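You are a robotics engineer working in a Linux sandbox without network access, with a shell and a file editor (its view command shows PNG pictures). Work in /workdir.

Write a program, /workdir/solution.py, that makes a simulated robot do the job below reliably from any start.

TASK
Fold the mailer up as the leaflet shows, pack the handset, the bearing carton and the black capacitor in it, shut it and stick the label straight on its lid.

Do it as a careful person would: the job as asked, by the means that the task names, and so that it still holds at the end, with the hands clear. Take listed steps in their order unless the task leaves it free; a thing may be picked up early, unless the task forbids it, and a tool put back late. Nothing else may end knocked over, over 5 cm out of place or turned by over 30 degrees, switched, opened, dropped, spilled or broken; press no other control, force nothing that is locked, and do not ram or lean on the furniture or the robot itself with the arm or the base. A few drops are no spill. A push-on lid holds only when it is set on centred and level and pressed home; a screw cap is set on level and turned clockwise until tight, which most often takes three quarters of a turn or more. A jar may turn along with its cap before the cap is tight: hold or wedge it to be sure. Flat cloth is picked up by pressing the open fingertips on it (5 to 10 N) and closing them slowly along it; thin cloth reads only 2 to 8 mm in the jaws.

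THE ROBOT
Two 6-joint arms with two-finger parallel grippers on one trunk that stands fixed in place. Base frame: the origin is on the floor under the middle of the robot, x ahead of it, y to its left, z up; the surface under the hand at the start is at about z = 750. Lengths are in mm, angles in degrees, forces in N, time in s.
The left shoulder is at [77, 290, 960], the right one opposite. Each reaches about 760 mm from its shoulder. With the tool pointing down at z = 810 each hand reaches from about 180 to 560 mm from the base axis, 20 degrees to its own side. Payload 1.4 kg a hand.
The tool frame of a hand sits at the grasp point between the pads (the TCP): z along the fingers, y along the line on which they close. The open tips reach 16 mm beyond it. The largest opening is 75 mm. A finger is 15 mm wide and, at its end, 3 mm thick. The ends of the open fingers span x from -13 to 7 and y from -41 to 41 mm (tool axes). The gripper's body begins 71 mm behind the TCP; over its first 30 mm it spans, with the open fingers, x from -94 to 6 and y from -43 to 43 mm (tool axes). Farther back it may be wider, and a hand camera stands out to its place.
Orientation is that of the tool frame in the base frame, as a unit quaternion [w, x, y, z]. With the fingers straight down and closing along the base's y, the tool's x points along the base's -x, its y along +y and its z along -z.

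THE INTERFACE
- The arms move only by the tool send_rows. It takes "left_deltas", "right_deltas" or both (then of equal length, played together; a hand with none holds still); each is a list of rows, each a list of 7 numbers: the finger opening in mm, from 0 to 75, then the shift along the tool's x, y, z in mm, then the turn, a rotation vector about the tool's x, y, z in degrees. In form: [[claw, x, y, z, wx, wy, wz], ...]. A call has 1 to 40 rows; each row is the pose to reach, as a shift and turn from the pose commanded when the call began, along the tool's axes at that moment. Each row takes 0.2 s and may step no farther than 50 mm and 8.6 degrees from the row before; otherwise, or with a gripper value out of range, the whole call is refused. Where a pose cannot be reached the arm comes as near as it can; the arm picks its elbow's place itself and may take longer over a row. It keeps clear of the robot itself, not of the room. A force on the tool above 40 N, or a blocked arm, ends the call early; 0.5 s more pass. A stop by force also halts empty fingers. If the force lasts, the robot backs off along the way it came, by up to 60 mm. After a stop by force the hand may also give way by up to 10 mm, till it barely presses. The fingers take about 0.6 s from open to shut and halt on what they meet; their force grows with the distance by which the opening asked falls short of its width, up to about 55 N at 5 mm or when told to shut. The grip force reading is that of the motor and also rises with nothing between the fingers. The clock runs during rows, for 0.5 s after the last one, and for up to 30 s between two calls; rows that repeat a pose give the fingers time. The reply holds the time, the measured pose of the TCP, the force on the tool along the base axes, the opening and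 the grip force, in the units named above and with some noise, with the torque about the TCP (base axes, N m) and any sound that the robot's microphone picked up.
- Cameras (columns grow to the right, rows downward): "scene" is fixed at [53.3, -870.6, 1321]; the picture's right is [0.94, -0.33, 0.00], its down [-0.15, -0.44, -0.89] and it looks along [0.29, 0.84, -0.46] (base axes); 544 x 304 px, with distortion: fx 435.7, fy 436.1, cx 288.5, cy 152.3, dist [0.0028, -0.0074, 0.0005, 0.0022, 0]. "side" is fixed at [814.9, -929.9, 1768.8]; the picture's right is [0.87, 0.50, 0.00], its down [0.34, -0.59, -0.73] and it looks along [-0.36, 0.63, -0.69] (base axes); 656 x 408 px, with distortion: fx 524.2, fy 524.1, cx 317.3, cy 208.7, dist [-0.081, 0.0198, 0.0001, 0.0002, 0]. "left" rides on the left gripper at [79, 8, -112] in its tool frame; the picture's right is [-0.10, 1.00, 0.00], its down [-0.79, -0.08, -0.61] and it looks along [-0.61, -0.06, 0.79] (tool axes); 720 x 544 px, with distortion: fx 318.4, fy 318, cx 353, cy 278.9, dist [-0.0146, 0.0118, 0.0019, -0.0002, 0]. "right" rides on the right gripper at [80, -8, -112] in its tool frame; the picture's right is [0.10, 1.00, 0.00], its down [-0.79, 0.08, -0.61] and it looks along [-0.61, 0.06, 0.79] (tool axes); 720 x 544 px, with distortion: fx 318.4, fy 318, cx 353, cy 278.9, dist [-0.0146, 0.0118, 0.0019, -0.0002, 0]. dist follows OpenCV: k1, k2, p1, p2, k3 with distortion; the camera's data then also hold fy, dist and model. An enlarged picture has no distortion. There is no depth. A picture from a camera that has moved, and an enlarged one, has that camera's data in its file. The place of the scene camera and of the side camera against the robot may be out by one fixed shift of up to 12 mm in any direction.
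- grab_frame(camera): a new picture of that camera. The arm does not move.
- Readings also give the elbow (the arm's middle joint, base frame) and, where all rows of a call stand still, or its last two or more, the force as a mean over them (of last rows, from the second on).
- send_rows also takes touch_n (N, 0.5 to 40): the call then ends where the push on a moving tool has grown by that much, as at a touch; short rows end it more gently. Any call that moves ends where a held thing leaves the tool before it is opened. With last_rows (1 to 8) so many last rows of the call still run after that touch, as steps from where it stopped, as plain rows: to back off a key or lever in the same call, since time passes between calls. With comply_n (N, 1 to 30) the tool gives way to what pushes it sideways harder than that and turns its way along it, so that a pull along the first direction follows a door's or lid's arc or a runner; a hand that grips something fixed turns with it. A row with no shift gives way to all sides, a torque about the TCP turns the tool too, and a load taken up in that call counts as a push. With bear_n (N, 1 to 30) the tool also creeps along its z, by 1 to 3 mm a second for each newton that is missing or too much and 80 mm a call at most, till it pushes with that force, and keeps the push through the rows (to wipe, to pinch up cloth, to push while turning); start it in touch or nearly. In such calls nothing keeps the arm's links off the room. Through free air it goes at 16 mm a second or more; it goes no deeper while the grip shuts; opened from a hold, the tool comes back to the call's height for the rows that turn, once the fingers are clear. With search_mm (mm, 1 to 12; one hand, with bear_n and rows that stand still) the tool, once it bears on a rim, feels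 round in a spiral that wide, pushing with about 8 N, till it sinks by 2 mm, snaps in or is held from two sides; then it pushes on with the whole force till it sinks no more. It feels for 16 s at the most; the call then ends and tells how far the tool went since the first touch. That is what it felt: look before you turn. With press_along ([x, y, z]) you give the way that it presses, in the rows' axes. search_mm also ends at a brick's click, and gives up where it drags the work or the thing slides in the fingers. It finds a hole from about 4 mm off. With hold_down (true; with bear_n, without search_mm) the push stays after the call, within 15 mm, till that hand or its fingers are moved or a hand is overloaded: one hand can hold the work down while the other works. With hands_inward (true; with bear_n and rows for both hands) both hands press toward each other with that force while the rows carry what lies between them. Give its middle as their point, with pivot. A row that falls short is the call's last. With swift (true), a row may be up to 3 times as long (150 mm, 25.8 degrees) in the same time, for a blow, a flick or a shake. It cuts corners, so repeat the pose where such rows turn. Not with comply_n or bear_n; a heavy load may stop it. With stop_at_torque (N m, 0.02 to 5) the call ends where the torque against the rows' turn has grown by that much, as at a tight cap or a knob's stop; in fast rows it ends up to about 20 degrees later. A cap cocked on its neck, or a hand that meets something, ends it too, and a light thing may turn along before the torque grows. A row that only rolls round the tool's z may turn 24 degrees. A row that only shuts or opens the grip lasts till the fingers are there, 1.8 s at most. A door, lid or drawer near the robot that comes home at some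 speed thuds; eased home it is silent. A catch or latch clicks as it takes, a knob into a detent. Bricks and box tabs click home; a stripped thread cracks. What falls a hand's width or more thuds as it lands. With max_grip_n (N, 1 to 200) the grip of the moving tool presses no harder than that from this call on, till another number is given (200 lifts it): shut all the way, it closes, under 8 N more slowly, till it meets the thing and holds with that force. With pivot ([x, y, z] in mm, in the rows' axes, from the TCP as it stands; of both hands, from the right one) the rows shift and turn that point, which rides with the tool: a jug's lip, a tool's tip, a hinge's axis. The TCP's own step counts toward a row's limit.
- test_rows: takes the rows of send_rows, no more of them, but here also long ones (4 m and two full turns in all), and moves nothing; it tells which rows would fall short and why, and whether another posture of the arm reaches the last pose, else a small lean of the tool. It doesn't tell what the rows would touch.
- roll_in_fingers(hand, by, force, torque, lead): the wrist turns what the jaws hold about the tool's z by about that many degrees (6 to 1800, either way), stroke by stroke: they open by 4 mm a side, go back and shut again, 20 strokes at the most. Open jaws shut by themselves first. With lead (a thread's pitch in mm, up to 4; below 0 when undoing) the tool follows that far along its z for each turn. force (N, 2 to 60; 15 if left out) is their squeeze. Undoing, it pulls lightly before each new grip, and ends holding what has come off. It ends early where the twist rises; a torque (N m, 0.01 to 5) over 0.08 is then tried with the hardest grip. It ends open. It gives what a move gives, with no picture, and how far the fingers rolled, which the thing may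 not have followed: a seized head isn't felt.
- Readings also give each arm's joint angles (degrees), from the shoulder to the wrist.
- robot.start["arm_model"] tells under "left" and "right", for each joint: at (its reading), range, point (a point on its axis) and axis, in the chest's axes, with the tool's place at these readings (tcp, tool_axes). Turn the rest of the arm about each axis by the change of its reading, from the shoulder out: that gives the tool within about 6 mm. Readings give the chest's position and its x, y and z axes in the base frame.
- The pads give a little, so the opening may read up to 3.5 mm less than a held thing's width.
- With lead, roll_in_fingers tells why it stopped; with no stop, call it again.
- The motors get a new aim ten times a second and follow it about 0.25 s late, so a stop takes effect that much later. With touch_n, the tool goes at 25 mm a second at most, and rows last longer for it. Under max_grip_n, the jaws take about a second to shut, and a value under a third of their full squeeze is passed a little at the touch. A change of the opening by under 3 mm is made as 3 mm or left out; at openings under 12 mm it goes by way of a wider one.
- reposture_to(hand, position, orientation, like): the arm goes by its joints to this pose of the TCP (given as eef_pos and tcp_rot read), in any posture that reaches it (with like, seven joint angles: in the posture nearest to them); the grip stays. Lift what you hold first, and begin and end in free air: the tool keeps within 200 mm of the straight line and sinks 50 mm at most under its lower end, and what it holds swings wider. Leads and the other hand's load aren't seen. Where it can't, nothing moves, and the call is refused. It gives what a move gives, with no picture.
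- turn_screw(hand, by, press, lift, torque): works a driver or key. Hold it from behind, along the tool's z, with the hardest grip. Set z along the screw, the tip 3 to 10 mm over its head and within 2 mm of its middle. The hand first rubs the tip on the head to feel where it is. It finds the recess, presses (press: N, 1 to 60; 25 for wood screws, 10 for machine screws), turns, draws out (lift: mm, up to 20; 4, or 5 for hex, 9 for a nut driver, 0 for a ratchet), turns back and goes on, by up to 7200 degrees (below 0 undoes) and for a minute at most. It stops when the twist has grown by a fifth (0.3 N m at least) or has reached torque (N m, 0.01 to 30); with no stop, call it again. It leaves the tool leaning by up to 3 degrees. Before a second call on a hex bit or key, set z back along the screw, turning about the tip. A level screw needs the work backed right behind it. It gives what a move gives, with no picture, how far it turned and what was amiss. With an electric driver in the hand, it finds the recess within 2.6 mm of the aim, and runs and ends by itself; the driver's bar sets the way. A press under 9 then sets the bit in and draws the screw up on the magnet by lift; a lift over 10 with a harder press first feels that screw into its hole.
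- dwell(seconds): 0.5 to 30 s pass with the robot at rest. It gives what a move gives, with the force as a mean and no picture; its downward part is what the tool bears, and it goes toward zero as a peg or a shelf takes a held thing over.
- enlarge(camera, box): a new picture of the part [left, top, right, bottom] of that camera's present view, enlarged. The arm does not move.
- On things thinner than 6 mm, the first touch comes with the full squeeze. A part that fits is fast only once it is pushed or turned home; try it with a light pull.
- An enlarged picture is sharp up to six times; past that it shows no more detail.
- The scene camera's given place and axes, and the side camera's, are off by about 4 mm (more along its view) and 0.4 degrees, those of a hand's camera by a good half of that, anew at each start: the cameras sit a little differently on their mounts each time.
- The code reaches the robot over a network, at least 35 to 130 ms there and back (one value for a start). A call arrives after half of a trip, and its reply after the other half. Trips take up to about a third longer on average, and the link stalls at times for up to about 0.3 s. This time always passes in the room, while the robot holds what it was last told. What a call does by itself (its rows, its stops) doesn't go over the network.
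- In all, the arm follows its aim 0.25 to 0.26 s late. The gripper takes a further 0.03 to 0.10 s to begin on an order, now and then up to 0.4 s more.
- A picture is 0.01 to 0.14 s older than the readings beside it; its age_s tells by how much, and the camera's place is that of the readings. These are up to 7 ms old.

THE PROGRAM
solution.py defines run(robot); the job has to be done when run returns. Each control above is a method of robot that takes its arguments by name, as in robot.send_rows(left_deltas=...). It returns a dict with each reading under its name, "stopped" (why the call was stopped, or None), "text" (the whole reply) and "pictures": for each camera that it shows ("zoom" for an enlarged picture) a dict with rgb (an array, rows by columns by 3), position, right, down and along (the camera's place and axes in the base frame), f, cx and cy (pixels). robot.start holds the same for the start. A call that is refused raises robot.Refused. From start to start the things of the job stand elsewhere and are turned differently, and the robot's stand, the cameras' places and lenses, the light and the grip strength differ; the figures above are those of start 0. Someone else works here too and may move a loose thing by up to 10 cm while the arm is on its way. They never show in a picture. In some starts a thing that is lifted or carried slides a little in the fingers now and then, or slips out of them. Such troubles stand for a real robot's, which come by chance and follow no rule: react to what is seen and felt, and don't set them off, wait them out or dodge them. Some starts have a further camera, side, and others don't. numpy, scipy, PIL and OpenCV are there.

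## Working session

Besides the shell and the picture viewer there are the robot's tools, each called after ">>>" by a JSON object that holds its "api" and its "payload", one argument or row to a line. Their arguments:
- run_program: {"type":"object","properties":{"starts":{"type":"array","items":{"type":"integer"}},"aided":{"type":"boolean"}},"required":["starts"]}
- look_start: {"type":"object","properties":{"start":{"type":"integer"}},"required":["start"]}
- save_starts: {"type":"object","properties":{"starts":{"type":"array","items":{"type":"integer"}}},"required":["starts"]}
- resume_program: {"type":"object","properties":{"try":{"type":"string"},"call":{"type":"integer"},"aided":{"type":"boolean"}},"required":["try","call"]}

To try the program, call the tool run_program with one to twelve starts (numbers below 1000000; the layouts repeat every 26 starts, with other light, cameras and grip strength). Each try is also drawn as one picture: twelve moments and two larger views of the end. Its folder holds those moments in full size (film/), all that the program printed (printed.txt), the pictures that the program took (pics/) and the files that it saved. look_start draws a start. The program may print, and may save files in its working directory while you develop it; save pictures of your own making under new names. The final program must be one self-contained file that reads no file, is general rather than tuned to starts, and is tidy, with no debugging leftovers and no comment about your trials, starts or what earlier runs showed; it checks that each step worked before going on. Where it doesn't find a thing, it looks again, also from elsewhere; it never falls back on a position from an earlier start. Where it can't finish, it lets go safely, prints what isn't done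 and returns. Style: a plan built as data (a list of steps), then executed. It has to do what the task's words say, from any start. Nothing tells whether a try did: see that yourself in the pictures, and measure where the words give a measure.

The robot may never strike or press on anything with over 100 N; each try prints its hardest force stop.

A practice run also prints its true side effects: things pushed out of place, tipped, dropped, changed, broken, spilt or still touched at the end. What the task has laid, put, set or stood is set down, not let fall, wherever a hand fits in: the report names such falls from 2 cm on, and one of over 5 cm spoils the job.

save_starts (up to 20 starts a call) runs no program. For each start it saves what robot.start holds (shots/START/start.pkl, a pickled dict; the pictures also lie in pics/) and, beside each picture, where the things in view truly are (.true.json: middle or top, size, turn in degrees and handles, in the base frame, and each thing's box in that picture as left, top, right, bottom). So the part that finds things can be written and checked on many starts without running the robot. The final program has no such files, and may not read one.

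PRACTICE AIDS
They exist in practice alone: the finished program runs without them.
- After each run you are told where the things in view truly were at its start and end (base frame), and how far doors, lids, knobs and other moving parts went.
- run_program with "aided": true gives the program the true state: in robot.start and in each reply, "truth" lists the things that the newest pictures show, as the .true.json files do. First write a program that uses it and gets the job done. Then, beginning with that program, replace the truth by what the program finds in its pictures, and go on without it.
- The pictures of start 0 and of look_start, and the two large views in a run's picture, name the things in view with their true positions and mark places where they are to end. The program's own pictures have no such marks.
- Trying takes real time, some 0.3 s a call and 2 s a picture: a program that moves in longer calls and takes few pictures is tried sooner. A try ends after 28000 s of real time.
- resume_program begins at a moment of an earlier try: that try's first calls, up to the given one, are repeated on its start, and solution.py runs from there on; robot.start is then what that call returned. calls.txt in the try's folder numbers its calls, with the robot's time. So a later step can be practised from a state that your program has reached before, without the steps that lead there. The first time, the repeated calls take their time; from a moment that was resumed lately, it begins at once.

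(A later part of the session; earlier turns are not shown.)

```bash
cd /workdir && for s in 4 15; do echo == $s; awk '/bend_front_wall/{p=1} p' runs/080_start$s/detail.txt | cut -c1-250 | head -60; done
```

```text
== 4
== 8 bend_front_wall  (call 138)
   MOVED 150 mailer [390.  12. 777.] -> [356.  19. 816.] yaw -101.0 tilt 70
   MOVED 152 mailer [356.  19. 816.] -> [377.  15. 802.] yaw -101.0 tilt 44
   MOVED 156 mailer [375.  15. 804.] -> [389.  15. 794.] yaw -99.0 tilt 27
   [156 t166 real 76 cpu 6] M [380.   12.7 790.4] yaw -9.9 (true [383.4  13.  794. ] -9 tilt 27) front 39/37 LW 27/23
== 9 carry_blank  (call 156)
   MOVED 160 mailer [389.  15. 794.] -> [432.   2. 794.] yaw -89.0 tilt 27
   [165 t173 real 19 cpu 1] M [425.5  -1.2 795.1] yaw -0.8 (true [426.3  -0.  794. ] 1 tilt 27) front 37/? back -4/1 lid 6/2 LW 27/23 RO 0/3
== 10 bend_back_wall  (call 165)
   MOVED 171 mailer [432.   2. 794.] -> [436.   2. 765.] yaw -89.0 tilt 1
   [176 t197 swung] M [431.6  -1.3 762.8] yaw -0.8 (true [430.3  -0.  764. ] 1 tilt 0) front 37/31 back 64/63 lid 6/6 LW 27/21
   [176 ] l tip(m) [ 92.3 108.5 124. ] miss [ 1.3 -1.1 -1.2] F [ 3.8  1.1 -1.9] w 1.2
   [176 ] r tip(m) [ -3.7 -68.2   0.2] miss [3.6 0.1 5.3] F [ 0.2  0.  10.1] w 0.0
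   [176 t197 real 100 cpu 11] M [431.6  -1.3 762.8] yaw -0.8 (true [430.3  -0.  764. ] 1 tilt 0) front 37/31 back 64/63 lid 6/6 LW 27/21
== 11 retake_wing  (call 176)
== 12 raise_back_wall  (call 176)
   [183 t203 regrasped] M [431.6  -1.3 762.8] yaw -0.8 (true [430.3  -0.  764. ] 1 tilt 0) front 37/31 back 64/63 lid 6/6 LW 27/8
   [183 ] l tip(m) [ 99.  105.3 121.1] miss [ 1.5  0.5 -2.2] F [-1.2  0.1  0. ] w 1.2
   [183 ] r tip(m) [ -3.6 -68.5   0.1] miss [3.6 0.4 5.4] F [-0.3 -0.3 10.3] w 0.0
   [186 t207 pin leaves] M [431.6  -1.3 762.8] yaw -0.8 (true [430.3  -0.  763. ] 1 tilt 0) front 37/31 back 125/132 lid 6/? LW 27/-1
   [186 ] l tip(m) [-32.9 102.1  97.7] miss [10.2  3.9  2.1] F [-0.7 -0.6  1.9] w 1.2
   [186 ] r tip(m) [ -3.5 -68.7  -0.1] miss [3.4 0.6 5.6] F [-0.3 -0.7  8.5] w 0.0
   [192 t213 unpinned] M [431.6  -1.3 762.8] yaw -0.8 (true [430.3  -0.  763. ] 1 tilt 0) front 37/? back 153/? lid 6/-2 LW 27/-1
   [197 t217 over] M [431.6  -1.3 762.8] yaw -0.8 (true [434.4   3.  763. ] 2 tilt 0) front 37/31 back 153/? lid 6/15 LBE 0/-9 LW 27/-10
   [197 ] l tip(m) [-57.6 103.9  60.5] miss [-0.6  1.9 -3.7] F [1.  0.2 3.9] w 1.2
   [210 t233 real 100 cpu 1] M [438.8  -3.3 762.9] yaw 5.4 (true [440.3  -3.  763. ] 6 tilt 0) front 37/? back 84/? lid 5/4
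== 13 raise_front_wall  (call 210)
   VERDICT 220 right hand would fall short: row 20 (row 20: joint 6 at its end (1 is at the shoulder); short by 20.0 mm and 189.0 degrees; another posture of the arm reaches the last pose)
   VERDICT 221 right hand would fall short: row 20 (row 20: joint 6 at its end (1 is at the shoulder); short by 7.0 mm and 200.0 degrees; another posture of the arm reaches the last pose)
   VERDICT 222 right hand would fall short: row 12, 13, 14, 15, 16, 17, 18, 19, 20, 21, 22, 23, 24, 25, 26, 27, 28, 29 (row 12: joint 6 at its end (1 is at the shoulder); short by 21.0 mm and 179.0 degrees; another 
   VERDICT 223 right hand would fall short: row 15 (row 15: joint 6 at its end (1 is at the shoulder); short by 6.0 mm and 196.0 degrees; another posture of the arm reaches the last pose)
   VERDICT 224 right hand would fall short: row 19, 20, 21, 22, 23, 24, 25, 26, 27, 28, 29 (row 19: joint 6 at its end (1 is at the shoulder); short by 20.0 mm and 165.0 degrees; another posture of the arm reaches t
   VERDICT 225 right hand would fall short: row 17 (row 17: joint 6 at its end (1 is at the shoulder); short by 7.0 mm and 195.0 degrees; another posture of the arm reaches the last pose)
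   VERDICT 226 right hand would fall short: row 15 (row 15: joint 6 at its end (1 is at the shoulder); short by 6.0 mm and 196.0 degrees; another posture of the arm reaches the last pose)
   VERDICT 227 right hand would fall short: row 20 (row 20: joint 6 at its end (1 is at the shoulder); short by 15.0 mm and 199.0 degrees; another posture of the arm reaches the last pose)
   VERDICT 228 right hand would fall short: row 18 (row 18: joint 6 at its end (1 is at the shoulder); short by 7.0 mm and 191.0 degrees; another posture of the arm reaches the last pose)
   VERDICT 229 right hand would fall short: row 19, 27 (row 19: joint 6 at its end (1 is at the shoulder); short by 17.0 mm and 201.0 degrees; another posture of the arm reaches the last pose)
   VERDICT 230 right hand would fall short: row 19, 20, 21, 22, 23, 24, 25, 26, 27, 28, 29 (row 19: joint 6 at its end (1 is at the shoulder); short by 17.0 mm and 180.0 degrees; another posture of the arm reaches t
   VERDICT 231 right hand would fall short: row 18, 19, 20, 21, 22, 23, 24, 25, 26, 27, 28, 29 (row 18: joint 6 at its end (1 is at the shoulder); short by 15.0 mm and 184.0 degrees; another posture of the arm reach
   VERDICT 232 right hand would fall short: row 19 (row 19: joint 6 at its end (1 is at the shoulder); short by 18.0 mm and 200.0 degrees; another posture of the arm reaches the last pose)
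   VERDICT 233 right hand would fall short: row 15, 16, 17, 18, 19, 20, 21, 22, 23, 24, 25, 26, 27, 28, 29 (row 15: joint 6 at its end (1 is at the shoulder); short by 45.0 mm and 159.0 degrees; another posture of t
FAILED Trouble('the right hand has no room for its work') ['raise_front_wall:2016', 'fold_over:1639', 'sweep:1614', 'sweep_poses:1576', 'choose:994']
   [233 ] l tip(m) [23.1 94.3 -1.5] miss [ 2.9 -1.   5.8] F [-0.7  2.  15.4] w 0.0
   [233 ] r tip(m) [ -77.8 -130.8  136.3] miss [-1.8  1.5  0.6] F [-1.1 -0.9  0.5] w 0.0
   [237 t246 fail] M [438.8  -3.3 762.9] yaw 5.4 (true [440.3  -3.  763. ] 6 tilt 0) front 37/31 back 84/86 lid 5/?
Trying to fold the front wall up: the right hand has no room for its work
   MOVED 243 mailer [446.  -1. 763.] -> [438.   9. 763.] yaw -82.0 tilt 0
   [257 t264 recovered] M [433.9   7.  762.7] yaw 8.1 (true [432.4   7.  763. ] 8 tilt 0) front 31/? back 84/? lid 5/?
== 13 raise_front_wall  (call 257)
   VERDICT 269 right hand would fall short: row 20 (row 20: joint 6 at its end (1 is at the shoulder); short by 19.0 mm and 188.0 degrees; another posture of the arm reaches the last pose)
   VERDICT 270 right hand would fall short: row 20 (row 20: joint 6 at its end (1 is at the shoulder); short by 9.0 mm and 199.0 degrees; another posture of the arm reaches the last pose)
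   VERDICT 271 right hand would fall short: row 18, 19, 20, 21, 22, 23, 24, 25, 26, 27, 28, 29 (row 18: joint 6 at its end (1 is at the shoulder); short by 13.0 mm and 181.0 degrees; another posture of the arm reach
   VERDICT 272 right hand would fall short: row 20 (row 20: joint 6 at its end (1 is at the shoulder); short by 16.0 mm and 199.0 degrees; another posture of the arm reaches the last pose)
   VERDICT 273 right hand would fall short: row 19, 20, 21, 22, 23, 24, 25, 26, 27, 28, 29 (row 19: joint 6 at its end (1 is at the shoulder); short by 21.0 mm and 164.0 degrees; another posture of the arm reaches t
   VERDICT 274 right hand would fall short: row 17 (row 17: joint 6 at its end (1 is at the shoulder); short by 7.0 mm and 194.0 degrees; another posture of the arm reaches the last pose)
   VERDICT 275 right hand would fall short: row 20 (row 20: joint 6 at its end (1 is at the shoulder); short by 20.0 mm and 186.0 degrees; another posture of the arm reaches the last pose)
   VERDICT 276 right hand would fall short: row 12 (row 12: joint 6 at its end (1 is at the shoulder); short by 24.0 mm and 196.0 degrees; another posture of the arm reaches the last pose)
FAILED Trouble('the right hand has no room for its work') ['raise_front_wall:2016', 'fold_over:1639', 'sweep:1614', 'sweep_poses:1576', 'choose:994']
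   [276 ] l tip(m) [24.2 94.1 -1.3] miss [ 1.8 -0.8  5.7] F [-1.   2.8 15.2] w 0.0
   [276 ] r tip(m) [ -72.9 -137.3  136.8] miss [ 0.1 -0.9 -0.2] F [-0.2 -0.7 -0.4] w 0.0
== 15
== 8 bend_front_wall  (call 136)
   MOVED 148 mailer [343. -39. 776.] -> [312. -31. 815.] yaw -104.0 tilt 67
   MOVED 150 mailer [312. -31. 815.] -> [331. -36. 800.] yaw -104.0 tilt 42
   MOVED 154 mailer [331. -36. 802.] -> [343. -39. 792.] yaw -102.0 tilt 26
   [154 t153 real 79 cpu 7] M [336.5 -36.3 790.4] yaw -11.9 (true [332.2 -38.6 792. ] -12 tilt 26) front 39/36 LW 27/24
== 9 carry_blank  (call 154)
   MOVED 158 mailer [343. -39. 792.] -> [433.  -7. 792.] yaw -90.0 tilt 26
   [163 t161 real 61 cpu 4] M [421.5  -7.1 792.9] yaw -1.2 (true [422.   -6.1 792. ] 0 tilt 26) front 35/? lid 5/2 LW 27/24 RO 0/3
== 10 bend_back_wall  (call 163)
   MOVED 171 mailer [432.  -6. 792.] -> [434.  -6. 767.] yaw -89.0 tilt 2
   [176 t183 swung] M [427.3  -7.3 762.8] yaw -1.2 (true [422.   -5.1 763. ] 1 tilt 0) front 35/32 back 64/58 lid 5/? LW 27/22
   [176 ] l tip(m) [ 95.1 115.6 124.2] miss [ 0.1 -0.8  2.9] F [2.8 0.2 1.1] w 1.5
   [176 ] r tip(m) [ -5.1 -70.   -0.2] miss [5.  1.8 5.7] F [-0.6 -1.   9.6] w 0.0
   [176 t183 real 59 cpu 8] M [427.3  -7.3 762.8] yaw -1.2 (true [422.   -5.1 763. ] 1 tilt 0) front 35/32 back 64/58 lid 5/? LW 27/22
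== 11 retake_wing  (call 176)
== 12 raise_back_wall  (call 176)
   [183 t189 regrasped] M [427.3  -7.3 762.8] yaw -1.2 (true [422.   -6.1 766. ] 1 tilt 2) front 35/32 back 64/59 lid 5/? LW 27/7
   [183 ] l tip(m) [ 99.6 105.2 120.2] miss [ 2.6  0.6 -1.8] F [-2.8  0.3  0.7] w 1.3
   [183 ] r tip(m) [ -5.1 -70.3  -0.1] miss [5.  2.1 5.6] F [-1.4  0.5 10.7] w 0.0
   [186 t192 pin leaves] M [427.3  -7.3 762.8] yaw -1.2 (true [423.   -6.1 763. ] 1 tilt 0) front 35/32 back 125/130 lid 5/? LW 27/-1
   [186 ] l tip(m) [-32.  104.1  97.6] miss [10.7  1.9  3.4] F [-1.5 -1.   2.3] w 1.3
   [186 ] r tip(m) [ -5.  -70.4  -0.4] miss [5.  2.2 5.9] F [-0.4  0.3  9.4] w 0.0
   [192 t198 unpinned] M [427.3  -7.3 762.8] yaw -1.2 (true [422.   -6.1 763. ] 1 tilt 0) front 35/? back 153/? lid 5/-2 LW 27/-1
   [197 t201 over] M [427.3  -7.3 762.8] yaw -1.2 (true [424.   -5.1 763. ] 1 tilt 0) front 35/32 back 153/? lid 5/14 LBE 0/-8 LW 27/-10
   [197 ] l tip(m) [-57.9 104.5  61.7] miss [ 0.6  1.3 -3.3] F [ 0.2 -0.5  3.5] w 1.3
   [210 t216 real 92 cpu 1] M [430.  -12.1 762.7] yaw 4.8 (true [431.  -11.1 763. ] 5 tilt 0) front 35/? back 83/? lid 3/2
== 13 raise_front_wall  (call 210)
FAILED Trouble('the left hand finds nothing to press on') ['raise_front_wall:2015', 'come_down:1444']
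   [219 ] l tip(m) [22.1 93.3 -2.3] miss [3.8 0.  6.6] F [-2.6  3.4 16.4] w 0.0
   [219 ] r tip(m) [ -74.4 -128.5  137. ] miss [-0.3  1.2  0.3] F [-0.2  1.2 -0.4] w 0.0
   [223 t228 fail] M [430.  -12.1 762.7] yaw 4.8 (true [431.  -11.1 763. ] 5 tilt 0) front 35/32 back 83/85 lid 3/?
Trying to fold the front wall up: the left hand finds nothing to press on
   MOVED 229 mailer [442. -12. 763.] -> [432.  -1. 763.] yaw -82.0 tilt 0
   [243 t238 recovered] M [423.4  -0.8 762.6] yaw 7.8 (true [421.   -0.1 763. ] 8 tilt 0) front 31/? back 83/? lid 3/?
== 13 raise_front_wall  (call 243)
FAILED Trouble('the left hand finds nothing to press on') ['raise_front_wall:2015', 'come_down:1444']
   [252 ] l tip(m) [22.6 94.1 -1.9] miss [ 3.4 -0.6  6.2] F [-3.4  3.1 15.1] w 0.0
   [252 ] r tip(m) [ -71.  -141.4  135.7] miss [-1.   1.5  1.1] F [-0.8  0.9  0.9] w 0.0
   [256 t250 fail] M [423.4  -0.8 762.6] yaw 7.8 (true [421.   -0.1 763. ] 8 tilt 0) front 31/32 back 83/84 lid 3/?
Trying to fold the front wall up: the left hand finds nothing to press on
   MOVED 262 mailer [433.  -2. 763.] -> [423.  12. 763.] yaw -78.0 tilt 0
   [276 t260 recovered] M [413.3  13.6 762.7] yaw 11.9 (true [411.9  12.8 763. ] 12 tilt 0) front 31/? back 83/? lid 3/?
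Not done: fold the front wall up; fold the left ears in and roll the left wall over them; let the box go; fold the right ears in and roll the right wall over them; draw the box to where it is packed; pack the bearing carton; pack the black capacitor;
   [285 t271 end] M [413.3  13.6 762.7] yaw 11.9 (true [411.9  12.8 763. ] 12 tilt 0) front 31/? back 83/? lid 3/?
```

```bash
cd /workdir && for s in 6; do echo == $s; awk '/== 4 /{p=1} p' runs/080_start$s/detail.txt | grep -v "MOVED" | cut -c1-220 | head -30; done; for s in 2; do echo == $s; awk '/== 13 /{p=1} p' runs/080_start$s/detail.txt | grep -v "VERDICT.*joint 6" | cut -c1-260 | head -100; done
```

```text
== 6
== 4 slide_to_edge  (call 70)
   [104 t105 real 77 cpu 4] M [337.4  52.6 762.8] yaw -12.1 (true [337.3  53.5 763. ] -12 tilt 0) 
== 5 clear_space  (call 104)
== 6 tip_blank  (call 104)
   [128 t127 real 42 cpu 3] M [329.9  57.5 788.5] yaw -9.4 (true [329.3  58.6 789. ] -9 tilt 14) front 0/-5
== 7 take_wing  (call 128)
   [136 t139 real 25 cpu 0] M [329.9  57.5 788.5] yaw -9.4 (true [331.3  56.6 788. ] -9 tilt 12) LW 27/24 RFE 0/3
== 8 bend_front_wall  (call 136)
FAILED Trouble('the right hand finds nothing to press on') ['bend_front_wall:1860', 'come_down:1444']
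   [146 ] l tip(m) [188.1 103.3  14.2] miss [ 1.6 -0.3 -0.7] F [-1.8 -0.9  0.4] w 1.4
   [146 ] r tip(m) [-70.   44.7   3.4] miss [0.3 0.1 6.4] F [-2.3 -3.2 19.2] w 0.0
   [150 t152 fail] M [339.3  58.  778.2] yaw -9.1 (true [340.3  55.4 778. ] -10 tilt 16) front 16/16 lid 0/-3 LW 27/27
Trying to lift the lid off the board: the right hand finds nothing to press on
   [174 t169 recovered] M [335.4  54.1 762.8] yaw -8.4 (true [335.3  54.5 763. ] -8 tilt 0) LW 12/?
== 4 slide_to_edge  (call 174)
== 5 clear_space  (call 174)
== 6 tip_blank  (call 174)
   [196 t190 real 33 cpu 3] M [325.2  61.5 790.6] yaw -4.2 (true [324.4  61.7 791. ] -4 tilt 17) LW 12/12
== 7 take_wing  (call 196)
   [206 t203 real 25 cpu 0] M [325.2  61.5 790.6] yaw -4.2 (true [326.4  61.7 788. ] -3 tilt 14) LW 27/23 RFE 0/4
== 8 bend_front_wall  (call 206)
FAILED Trouble('the right hand finds nothing to press on') ['bend_front_wall:1860', 'come_down:1444']
   [216 ] l tip(m) [184.4 103.6  10.4] miss [ 2.8 -0.7  3.3] F [-3.1 -0.7 -0.2] w 1.4
   [216 ] r tip(m) [-71.7  44.9   2.6] miss [ 1.7 -0.2  6.4] F [-0.6  1.1 18.8] w 0.0
   [220 t216 fail] M [335.5  61.6 778.2] yaw -4.1 (true [335.4  61.5 777. ] -5 tilt 15) front 16/15 LW 27/27
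Trying to lift the lid off the board: the right hand finds nothing to press on
   [244 t233 recovered] M [328.9  61.  762.9] yaw -4.1 (true [328.4  60.6 763. ] -4 tilt 0) LW 12/?
Not done: lift the lid off the board; fold the back wall up; fold the front wall up; fold the left ears in and roll the left wall over them; let the box go; fold the right ears in and roll the right wall over them; draw 
   [253 t244 end] M [328.9  61.  762.9] yaw -4.1 (true [328.4  60.6 763. ] -4 tilt 0) LW 12/12
== 2
== 13 raise_front_wall  (call 253)
   [280 t289 pushed] M [442.9  52.5 762.8] yaw 4.5 (true [442.8  51.6 763. ] 4 tilt 0) front 147/143 back 85/86 lid 6/4 LFE 0/-6 LW 3/2
   [280 ] r tip(m) [-24.   57.8  29.3] miss [-0.1  4.1 -1.9] F [-4.6 -2.7  3.9] w 0.0
   [289 t299 swept] M [444.   51.4 762.5] yaw 4.6 (true [443.8  51.6 763. ] 4 tilt 0) front 82/83 back 86/86 lid 6/? LW 3/2
   [297 t305 real 94 cpu 6] M [444.5  52.2 762.9] yaw 4.6 (true [443.8  51.6 763. ] 4 tilt 0) front 82/83 back 85/? lid 6/? LW 3/2
== 14 hold_box right (call 297)
   [314 t317 real 28 cpu 1] M [449.5  51.6 762.8] yaw 4.1 (true [448.8  51.7 763. ] 4 tilt 0) front 88/89 back 85/82 lid 6/4 LW 3/2
== 15 shift_box right work_place (call 314)
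   MOVED 320 mailer [444.  51. 763.] -> [422.  50. 763.] yaw -90.0 tilt 0
   [328 t329 real 45 cpu 1] M [425.1  54.  762.7] yaw 0.1 (true [425.8  52.6 763. ] 0 tilt 0) front 85/88 back 81/82 lid 5/4 LW 3/2
== 16 square_back_wall left (call 328)
== 17 fold_ear left back (call 328)
   [354 t350 pushed] M [425.1  54.  762.7] yaw 0.1 (true [429.8  49.6 763. ] -3 tilt 0) front 85/88 back 81/79 lid 5/? LBE 149/38 LW 3/11
   [354 ] l tip(m) [32.5 52.7 22.2] miss [-0.6 -0.6 -1.5] F [-2.1  1.4  0.2] w 0.0
   [363 t362 swept] M [429.4  50.3 762.3] yaw -2.4 (true [429.8  50.6 763. ] -3 tilt 0) front 85/88 back 78/79 lid 5/4 LBE 38/? LW 3/?
   [381 t379 pushed] M [429.4  50.3 762.3] yaw -2.4 (true [430.8  51.6 763. ] -2 tilt 0) front 85/88 back 78/73 lid 5/4 LBE 155/152 LW 3/?
   [381 ] l tip(m) [36.4 49.  22.6] miss [ 0.1  0.3 -1.3] F [-1.2  3.   1.3] w 0.0
   [390 t389 swept] M [429.6  51.4 762.6] yaw -2.1 (true [430.8  51.6 763. ] -2 tilt 0) front 85/87 back 72/73 lid 5/? LBE 90/88 LW 3/11
   [390 t389 real 228 cpu 7] M [429.6  51.4 762.6] yaw -2.1 (true [430.8  51.6 763. ] -2 tilt 0) front 85/87 back 72/73 lid 5/? LBE 90/88 LW 3/11
== 18 fold_ear left front (call 390)
   [412 t407 pushed] M [429.6  51.4 762.6] yaw -2.1 (true [430.8  51.6 763. ] -2 tilt 0) front 85/87 back 72/73 lid 5/? LFE 149/154 LBE 90/88 LW 3/?
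   [412 ] l tip(m) [-35.3  55.6  18.2] miss [ 1.8 -0.7  0.9] F [ 3.7  1.2 -1.6] w 0.0
   [421 t416 swept] M [429.9  52.3 762.1] yaw -1.7 (true [430.8  52.6 763. ] -2 tilt 0) front 86/87 back 72/73 lid 5/3 LFE 92/90 LBE 90/88 LW 3/?
   [421 t416 real 93 cpu 4] M [429.9  52.3 762.1] yaw -1.7 (true [430.8  52.6 763. ] -2 tilt 0) front 86/87 back 72/73 lid 5/3 LFE 92/90 LBE 90/88 LW 3/?
== 19 square_back_wall left (call 421)
   VERDICT 422 left hand would fall short: row 20, 21, 22, 23, 24, 25, 26 (row 20: joint 4 at its end (1 is at the shoulder); short by 19.0 mm and 331.0 degrees; another posture of the arm reaches the last pose)
   VERDICT 423 left hand would fall short: row 19, 20, 21, 22, 23, 24, 25, 26 (row 19: joint 4 at its end (1 is at the shoulder); short by 19.0 mm and 333.0 degrees; another posture of the arm reaches the last pose)
   [432 t427 squared] M [429.9  52.3 762.1] yaw -1.7 (true [430.8  52.6 764. ] -2 tilt 1) front 86/88 back 95/92 lid 5/6 LFE 92/90 LBE 90/88 LW 3/15
   [432 ] l tip(m) [ 41.9 101.2 120.5] miss [ 1.6 -1.1  2.9] F [ 3.1  0.2 -0.3] w 0.0
   [440 t433 real 56 cpu 2] M [430.2  53.1 762.7] yaw -1.6 (true [430.8  52.6 763. ] -2 tilt 0) front 86/87 back 87/87 lid 5/4 LFE 92/90 LBE 90/? LW 12/14
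== 20 roll_side left (call 440)
   MOVED 445 mailer [427.  52. 763.] -> [426.  51. 780.] yaw -91.0 tilt 7
   [453 t439 tilt 11.0 lack 14.3] M [429.6  52.6 778.2] yaw -0.2 (true [428.8  51.6 779. ] 0 tilt 7) front 86/87 back 87/87 lid 5/4 LFE 92/90 LBE 90/88 LW 12/14 RO 6/2 RT 0/4
   [463 t443 tilt 13.9 lack 15.0] M [430.6  48.2 778.1] yaw -0.6 (true [429.8  47.6 778. ] -1 tilt 7) front 86/87 back 87/87 lid 5/4 LFE 92/90 LBE 90/88 LW 12/14 RO 6/2 RT 0/4
   [473 t447 tilt 16.9 lack 5.5] M [430.6  47.2 782.2] yaw -0.6 (true [429.8  46.6 782. ] -1 tilt 8) front 86/87 back 87/87 lid 5/4 LFE 92/90 LBE 90/88 LW 12/14 RO 6/2 RT 0/5
   MOVED 480 mailer [426.  44. 781.] -> [428.  51. 764.] yaw -92.0 tilt 1
   [488 t461 upright] M [431.6  54.4 762.6] yaw -1.7 (true [431.8  52.6 763. ] -2 tilt 0) front 86/88 back 87/? lid 5/? LFE 92/90 LBE 90/93 LO 90/90 LT 17/26 LI 22/13 LW 12/47
   [488 ] l tip(m) [-4.7 66.1 94. ] miss [ 3.2 -4.6  5.8] F [2.5 1.5 0.2] w 0.0
   [505 t475 squeezed] M [431.6  54.4 762.6] yaw -1.7 (true [434.8  51.6 763. ] -3 tilt 0) front 86/87 back 87/66 lid 5/? LFE 92/98 LBE 90/90 LO 90/91 LT 90/27 LI 90/113 LW 12/47
   [505 ] l tip(m) [ 1.4 73.1 43.9] miss [ -1.2  10.2 -17. ] F [-5.5  0.3  9.9] w 25.9
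   [508 t481 slid] M [431.6  54.4 762.6] yaw -1.7 (true [437.8  50.6 763. ] -3 tilt 0) front 86/86 back 87/66 lid 5/? LFE 92/94 LBE 90/90 LO 90/91 LT 90/22 LI 90/111 LW 12/47
   [508 ] l tip(m) [10.4 68.1 32.4] miss [-10.   15.7 -19.5] F [-10.1   2.4  24.7] w 37.4
   [517 t490 squeezed] M [431.6  54.4 762.6] yaw -1.7 (true [437.8  51.6 763. ] -3 tilt 0) front 86/86 back 87/67 lid 5/? LFE 92/95 LBE 90/91 LO 90/91 LT 90/37 LI 90/115 LW 12/47
   [517 ] l tip(m) [12.1 75.5 42.2] miss [-12.    8.2 -15.2] F [-1.9  0.3 10.1] w 19.2
   [520 t498 slid] M [431.6  54.4 762.6] yaw -1.7 (true [437.8  51.6 763. ] -3 tilt 0) front 86/86 back 87/68 lid 5/? LFE 92/97 LBE 90/91 LO 90/91 LT 90/26 LI 90/113 LW 12/47
   [520 ] l tip(m) [12.1 71.8 32.6] miss [-11.8  12.  -19.6] F [-11.6   2.9  30.4] w 30.4
   [529 t508 squeezed] M [431.6  54.4 762.6] yaw -1.7 (true [436.8  52.6 763. ] -2 tilt 0) front 86/87 back 87/70 lid 5/? LFE 92/93 LBE 90/90 LO 90/90 LT 90/34 LI 90/118 LW 12/47
   [529 ] l tip(m) [14.1 77.3 43.6] miss [-14.1   6.4 -16.6] F [-2.3  0.   7.6] w 18.2
   [532 t513 slid] M [431.6  54.4 762.6] yaw -1.7 (true [437.8  52.6 763. ] -2 tilt 0) front 86/86 back 87/71 lid 5/? LFE 92/90 LBE 90/90 LO 90/90 LT 90/24 LI 90/112 LW 12/47
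   [532 ] l tip(m) [15.4 72.3 35.8] miss [-15.1  11.6 -22.8] F [-10.3   3.8  24.3] w 30.7
   [541 t523 squeezed] M [431.6  54.4 762.6] yaw -1.7 (true [435.8  53.6 763. ] -2 tilt 0) front 86/87 back 87/73 lid 5/? LFE 92/90 LBE 90/90 LO 90/90 LT 90/36 LI 90/118 LW 12/47
   [541 ] l tip(m) [15.5 78.5 43.1] miss [-15.4   5.3 -16.1] F [-3.   0.8  4.6] w 17.6
   [544 t531 slid] M [431.6  54.4 762.6] yaw -1.7 (true [435.8  53.6 763. ] -2 tilt 0) front 86/87 back 87/76 lid 5/? LFE 92/90 LBE 90/89 LO 90/90 LT 90/36 LI 90/113 LW 12/?
   [544 ] l tip(m) [14.2 71.8 11. ] miss [-14.   12.3   2. ] F [ 1.1 -1.  14.4] w 35.2
   MOVED 550 mailer [432.  52. 764.] -> [423.  61. 765.] yaw -90.0 tilt 2
   TEXT 550 stopped in row 3 (left hand): the held thing left the tool; the commanded pose is now the measured one 
FAILED Slip('stopped in row 3 (left hand): the held thing left the tool; the commanded pose is now the measured one') ['roll_side:2181', 'seat_tabs:2131', 'glide:1103', 'drive:1081']
   [550 ] l tip(m) [ 5.6 87.5 18.3] miss [0. 0. 0.] F [ 0.6  1.  -0.3] w 14.7
   [550 ] r tip(m) [-61.4 -23.4  39.6] miss [0. 0. 0.] F [0.3 0.4 0.8] w 1.6
   [554 t537 fail] M [431.6  54.4 762.6] yaw -1.7 (true [426.8  62.6 765. ] 0 tilt 2) front 86/88 back 87/79 lid 5/? LFE 92/90 LBE 90/90 LO 90/90 LT 90/50 LI 90/121 LW 12/38
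Trying to fold the left ears in and roll the left wall over them: stopped in row 3 (left hand): the held thing left the tool; the commanded pose is now the measured one
   [578 t553 recovered] M [429.9  54.9 762.7] yaw 2.3 (true [427.8  52.6 763. ] 2 tilt 0) front 86/? back 79/? lid 5/2 LFE 88/90 LBE 110/88 LO 54/52 LT 2/26 LI 118/72 LW 12/36
== 14 hold_box right (call 578)
   [595 t565 real 24 cpu 1] M [436.4  51.1 762.6] yaw 1.6 (true [433.8  51.6 763. ] 2 tilt 0) front 91/89 back 79/79 lid 5/? LFE 88/90 LBE 110/? LO 54/? LT 2/26 LI 118/72 LW 12/36
== 15 shift_box right work_place (call 595)
== 16 square_back_wall left (call 595)
   [604 t575 squared] M [436.4  51.1 762.6] yaw 1.6 (true [433.8  52.6 766. ] 2 tilt 3) front 91/92 back 95/84 lid 5/7 LFE 88/? LBE 110/88 LO 54/51 LT 2/28 LI 118/81 LW 12/44
   [604 ] l tip(m) [ 38.   99.6 119.5] miss [1.9 1.  3.3] F [2.7 0.5 0.1] w 0.0
   [612 t581 real 54 cpu 1] M [434.2  52.5 762.6] yaw 1.9 (true [433.8  52.6 763. ] 2 tilt 0) front 91/89 back 83/83 lid 4/? LFE 88/90 LBE 110/? LO 54/? LT 2/28 LI 118/79 LW 45/45
== 17 fold_ear left back (call 612)
== 18 fold_ear left front (call 612)
== 19 square_back_wall left (call 612)
== 20 roll_side left (call 612)
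   MOVED 617 mailer [430.  51. 763.] -> [431.  50. 779.] yaw -88.0 tilt 7
   [625 t587 tilt 11.0 lack 8.4] M [435.2  46.9 775. ] yaw 1.5 (true [434.8  46.6 776. ] 2 tilt 6) front 86/89 back 83/83 lid 4/? LFE 88/90 LBE 110/? LO 53/51 LT 2/28 LI 118/78 LW 45/45 RO 6/2 RT 0/4
   [635 t590 tilt 12.7 lack 5.6] M [435.9  45.7 777. ] yaw 1.4 (true [435.8  45.6 777. ] 1 tilt 6) front 86/88 back 83/83 lid 4/? LFE 88/90 LBE 110/? LO 53/51 LT 2/28 LI 118/78 LW 45/45 RO 6/2 RT 0/3
   MOVED 642 mailer [431.  44. 777.] -> [432.  53. 767.] yaw -88.0 tilt 3
   [650 t603 upright] M [436.   63.4 762.4] yaw 2.0 (true [435.8  54.6 763. ] 2 tilt 0) front 91/89 back 83/? lid 4/4 LFE 88/90 LBE 110/88 LO 90/51 LT 45/28 LI 35/78 LW 45/45
   [650 ] l tip(m) [-11.1  48.5  93.1] miss [7.9 5.  5.8] F [-1.8  1.2  0.2] w 0.0
   [667 t617 squeezed] M [436.   63.4 762.4] yaw 2.0 (true [439.8  55.6 764. ] 0 tilt 1) front 91/89 back 83/78 lid 4/? LFE 88/89 LBE 110/88 LO 90/12 LT 90/38 LI 90/125 LW 45/76
   [667 ] l tip(m) [-4.6 78.6 24.3] miss [4.3 5.  2.8] F [ 1.1 -3.  -0.6] w 1.6
   [670 t623 slid] M [436.   63.4 762.4] yaw 2.0 (true [436.8  53.6 763. ] -1 tilt 0) front 91/92 back 83/77 lid 4/? LFE 88/88 LBE 110/88 LO 90/3 LT 90/39 LI 90/130 LW 45/74
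   [670 ] l tip(m) [-1.  77.8  9.5] miss [0.9 5.7 3.5] F [-3.4 -1.2 11.5] w 1.9
   [679 t631 squeezed] M [436.   63.4 762.4] yaw 2.0 (true [438.8  55.6 763. ] 0 tilt 0) front 91/89 back 83/77 lid 4/? LFE 88/88 LBE 110/88 LO 90/13 LT 90/26 LI 90/78 LW 45/47
   [679 ] l tip(m) [ 1.5 79.6 32.4] miss [-1.8  3.9 -5.3] F [-0.9 -0.9  4.2] w 1.6
   [682 t638 slid] M [436.   63.4 762.4] yaw 2.0 (true [436.8  53.6 763. ] -1 tilt 0) front 91/92 back 83/83 lid 4/? LFE 88/88 LBE 110/88 LO 90/13 LT 90/26 LI 90/78 LW 45/45
   [682 ] l tip(m) [ 3.4 78.6  9.4] miss [-3.5  4.8  3.7] F [-2.4 -0.4 16.3] w 1.9
   [691 t647 squeezed] M [436.   63.4 762.4] yaw 2.0 (true [437.8  55.6 763. ] 0 tilt 0) front 91/89 back 83/83 lid 4/? LFE 88/87 LBE 110/88 LO 90/13 LT 90/26 LI 90/78 LW 45/43
   [691 ] l tip(m) [-0.2 79.9 30.2] miss [-0.1  3.6 -3.2] F [-1.5 -0.3  3.3] w 1.6
   [694 t653 slid] M [436.   63.4 762.4] yaw 2.0 (true [436.8  54.6 763. ] -1 tilt 0) front 91/91 back 83/83 lid 4/? LFE 88/87 LBE 110/88 LO 90/13 LT 90/26 LI 90/78 LW 45/43
   [694 ] l tip(m) [ 3.5 79.1 12.2] miss [-3.6  4.2  1. ] F [-1.7  0.  10.9] w 1.9
   [703 t661 squeezed] M [436.   63.4 762.4] yaw 2.0 (true [438.8  55.6 763. ] -1 tilt 0) front 91/90 back 83/83 lid 4/? LFE 88/87 LBE 110/88 LO 90/13 LT 90/26 LI 90/78 LW 45/43
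   [703 ] l tip(m) [ 0.2 79.9 30.7] miss [-0.5  3.6 -3.6] F [-1.4 -1.9  4.1] w 1.6
   [706 t669 slid] M [436.   63.4 762.4] yaw 2.0 (true [437.8  53.6 763. ] -1 tilt 0) front 91/92 back 83/85 lid 4/? LFE 88/88 LBE 110/88 LO 90/13 LT 90/26 LI 90/78 LW 45/43
   [706 ] l tip(m) [ 3.  78.1  6.6] miss [-3.1  5.3  6.5] F [-2.2  0.  18.5] w 1.6
FAILED Trouble('the tabs do not click into the floor') ['roll_side:2181', 'seat_tabs:2132']
   [712 ] l tip(m) [-0.3 83.7 30.7] miss [ 0.2 -0.2  0.3] F [ 0.6  0.2 -0.4] w 15.4
   [712 ] r tip(m) [-55.5 -32.7  36.5] miss [-0.2 -1.9 -1.9] F [-0.1  0.4  3.8] w 1.6
   [716 t675 fail] M [436.   63.4 762.4] yaw 2.0 (true [438.8  53.6 763. ] -1 tilt 0) front 91/90 back 83/84 lid 4/? LFE 88/88 LBE 110/88 LO 90/13 LT 90/26 LI 90/78 LW 45/42
Trying to fold the left ears in and roll the left wall over them: the tabs do not click into the floor
```

```bash
cd /workdir && cat dev/v.py | cut -c1-200; ls runs/080_start2/v04[7-9]* runs/080_start2/v050* | tr '\n' ' '; python3 dev/v.py 080_start2 4 480 470-508
```

```text
# v.py run cols width [o] n n n-m ...   (o: overlay belief)
exec(open('/workdir/dev/lib.py').read())
r=sys.argv[1]; a=sys.argv[4:]; N=view_numbers(r); sel=[]
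for x in a:
    if x=='o': continue
    if x.startswith('-'): sel+=N[int(x):]
    elif '-' in x: lo,hi=map(int,x.split('-')); sel+=[n for n in N if lo<=n<=hi]
    else: sel.append(int(x))
ims=[]
for n in sel:
    v,c=load_view(r,n); ims.append(label_im(overlay(v,c.mailer) if 'o' in a else v.raw[:,:,::-1].copy(),'%d %s'%(n,v.name)))
sheet(ims,int(sys.argv[2]),int(sys.argv[3])); print(sel)
runs/080_start2/v0470.pkl runs/080_start2/v0471.pkl runs/080_start2/v0472.pkl runs/080_start2/v0473.pkl runs/080_start2/v0485.pkl runs/080_start2/v0486.pkl runs/080_start2/v0487.pkl runs/080_start2/v0505.pkl runs/080_start2/v0508.pkl [470, 471, 472, 473, 485, 486, 487, 505, 508]
```

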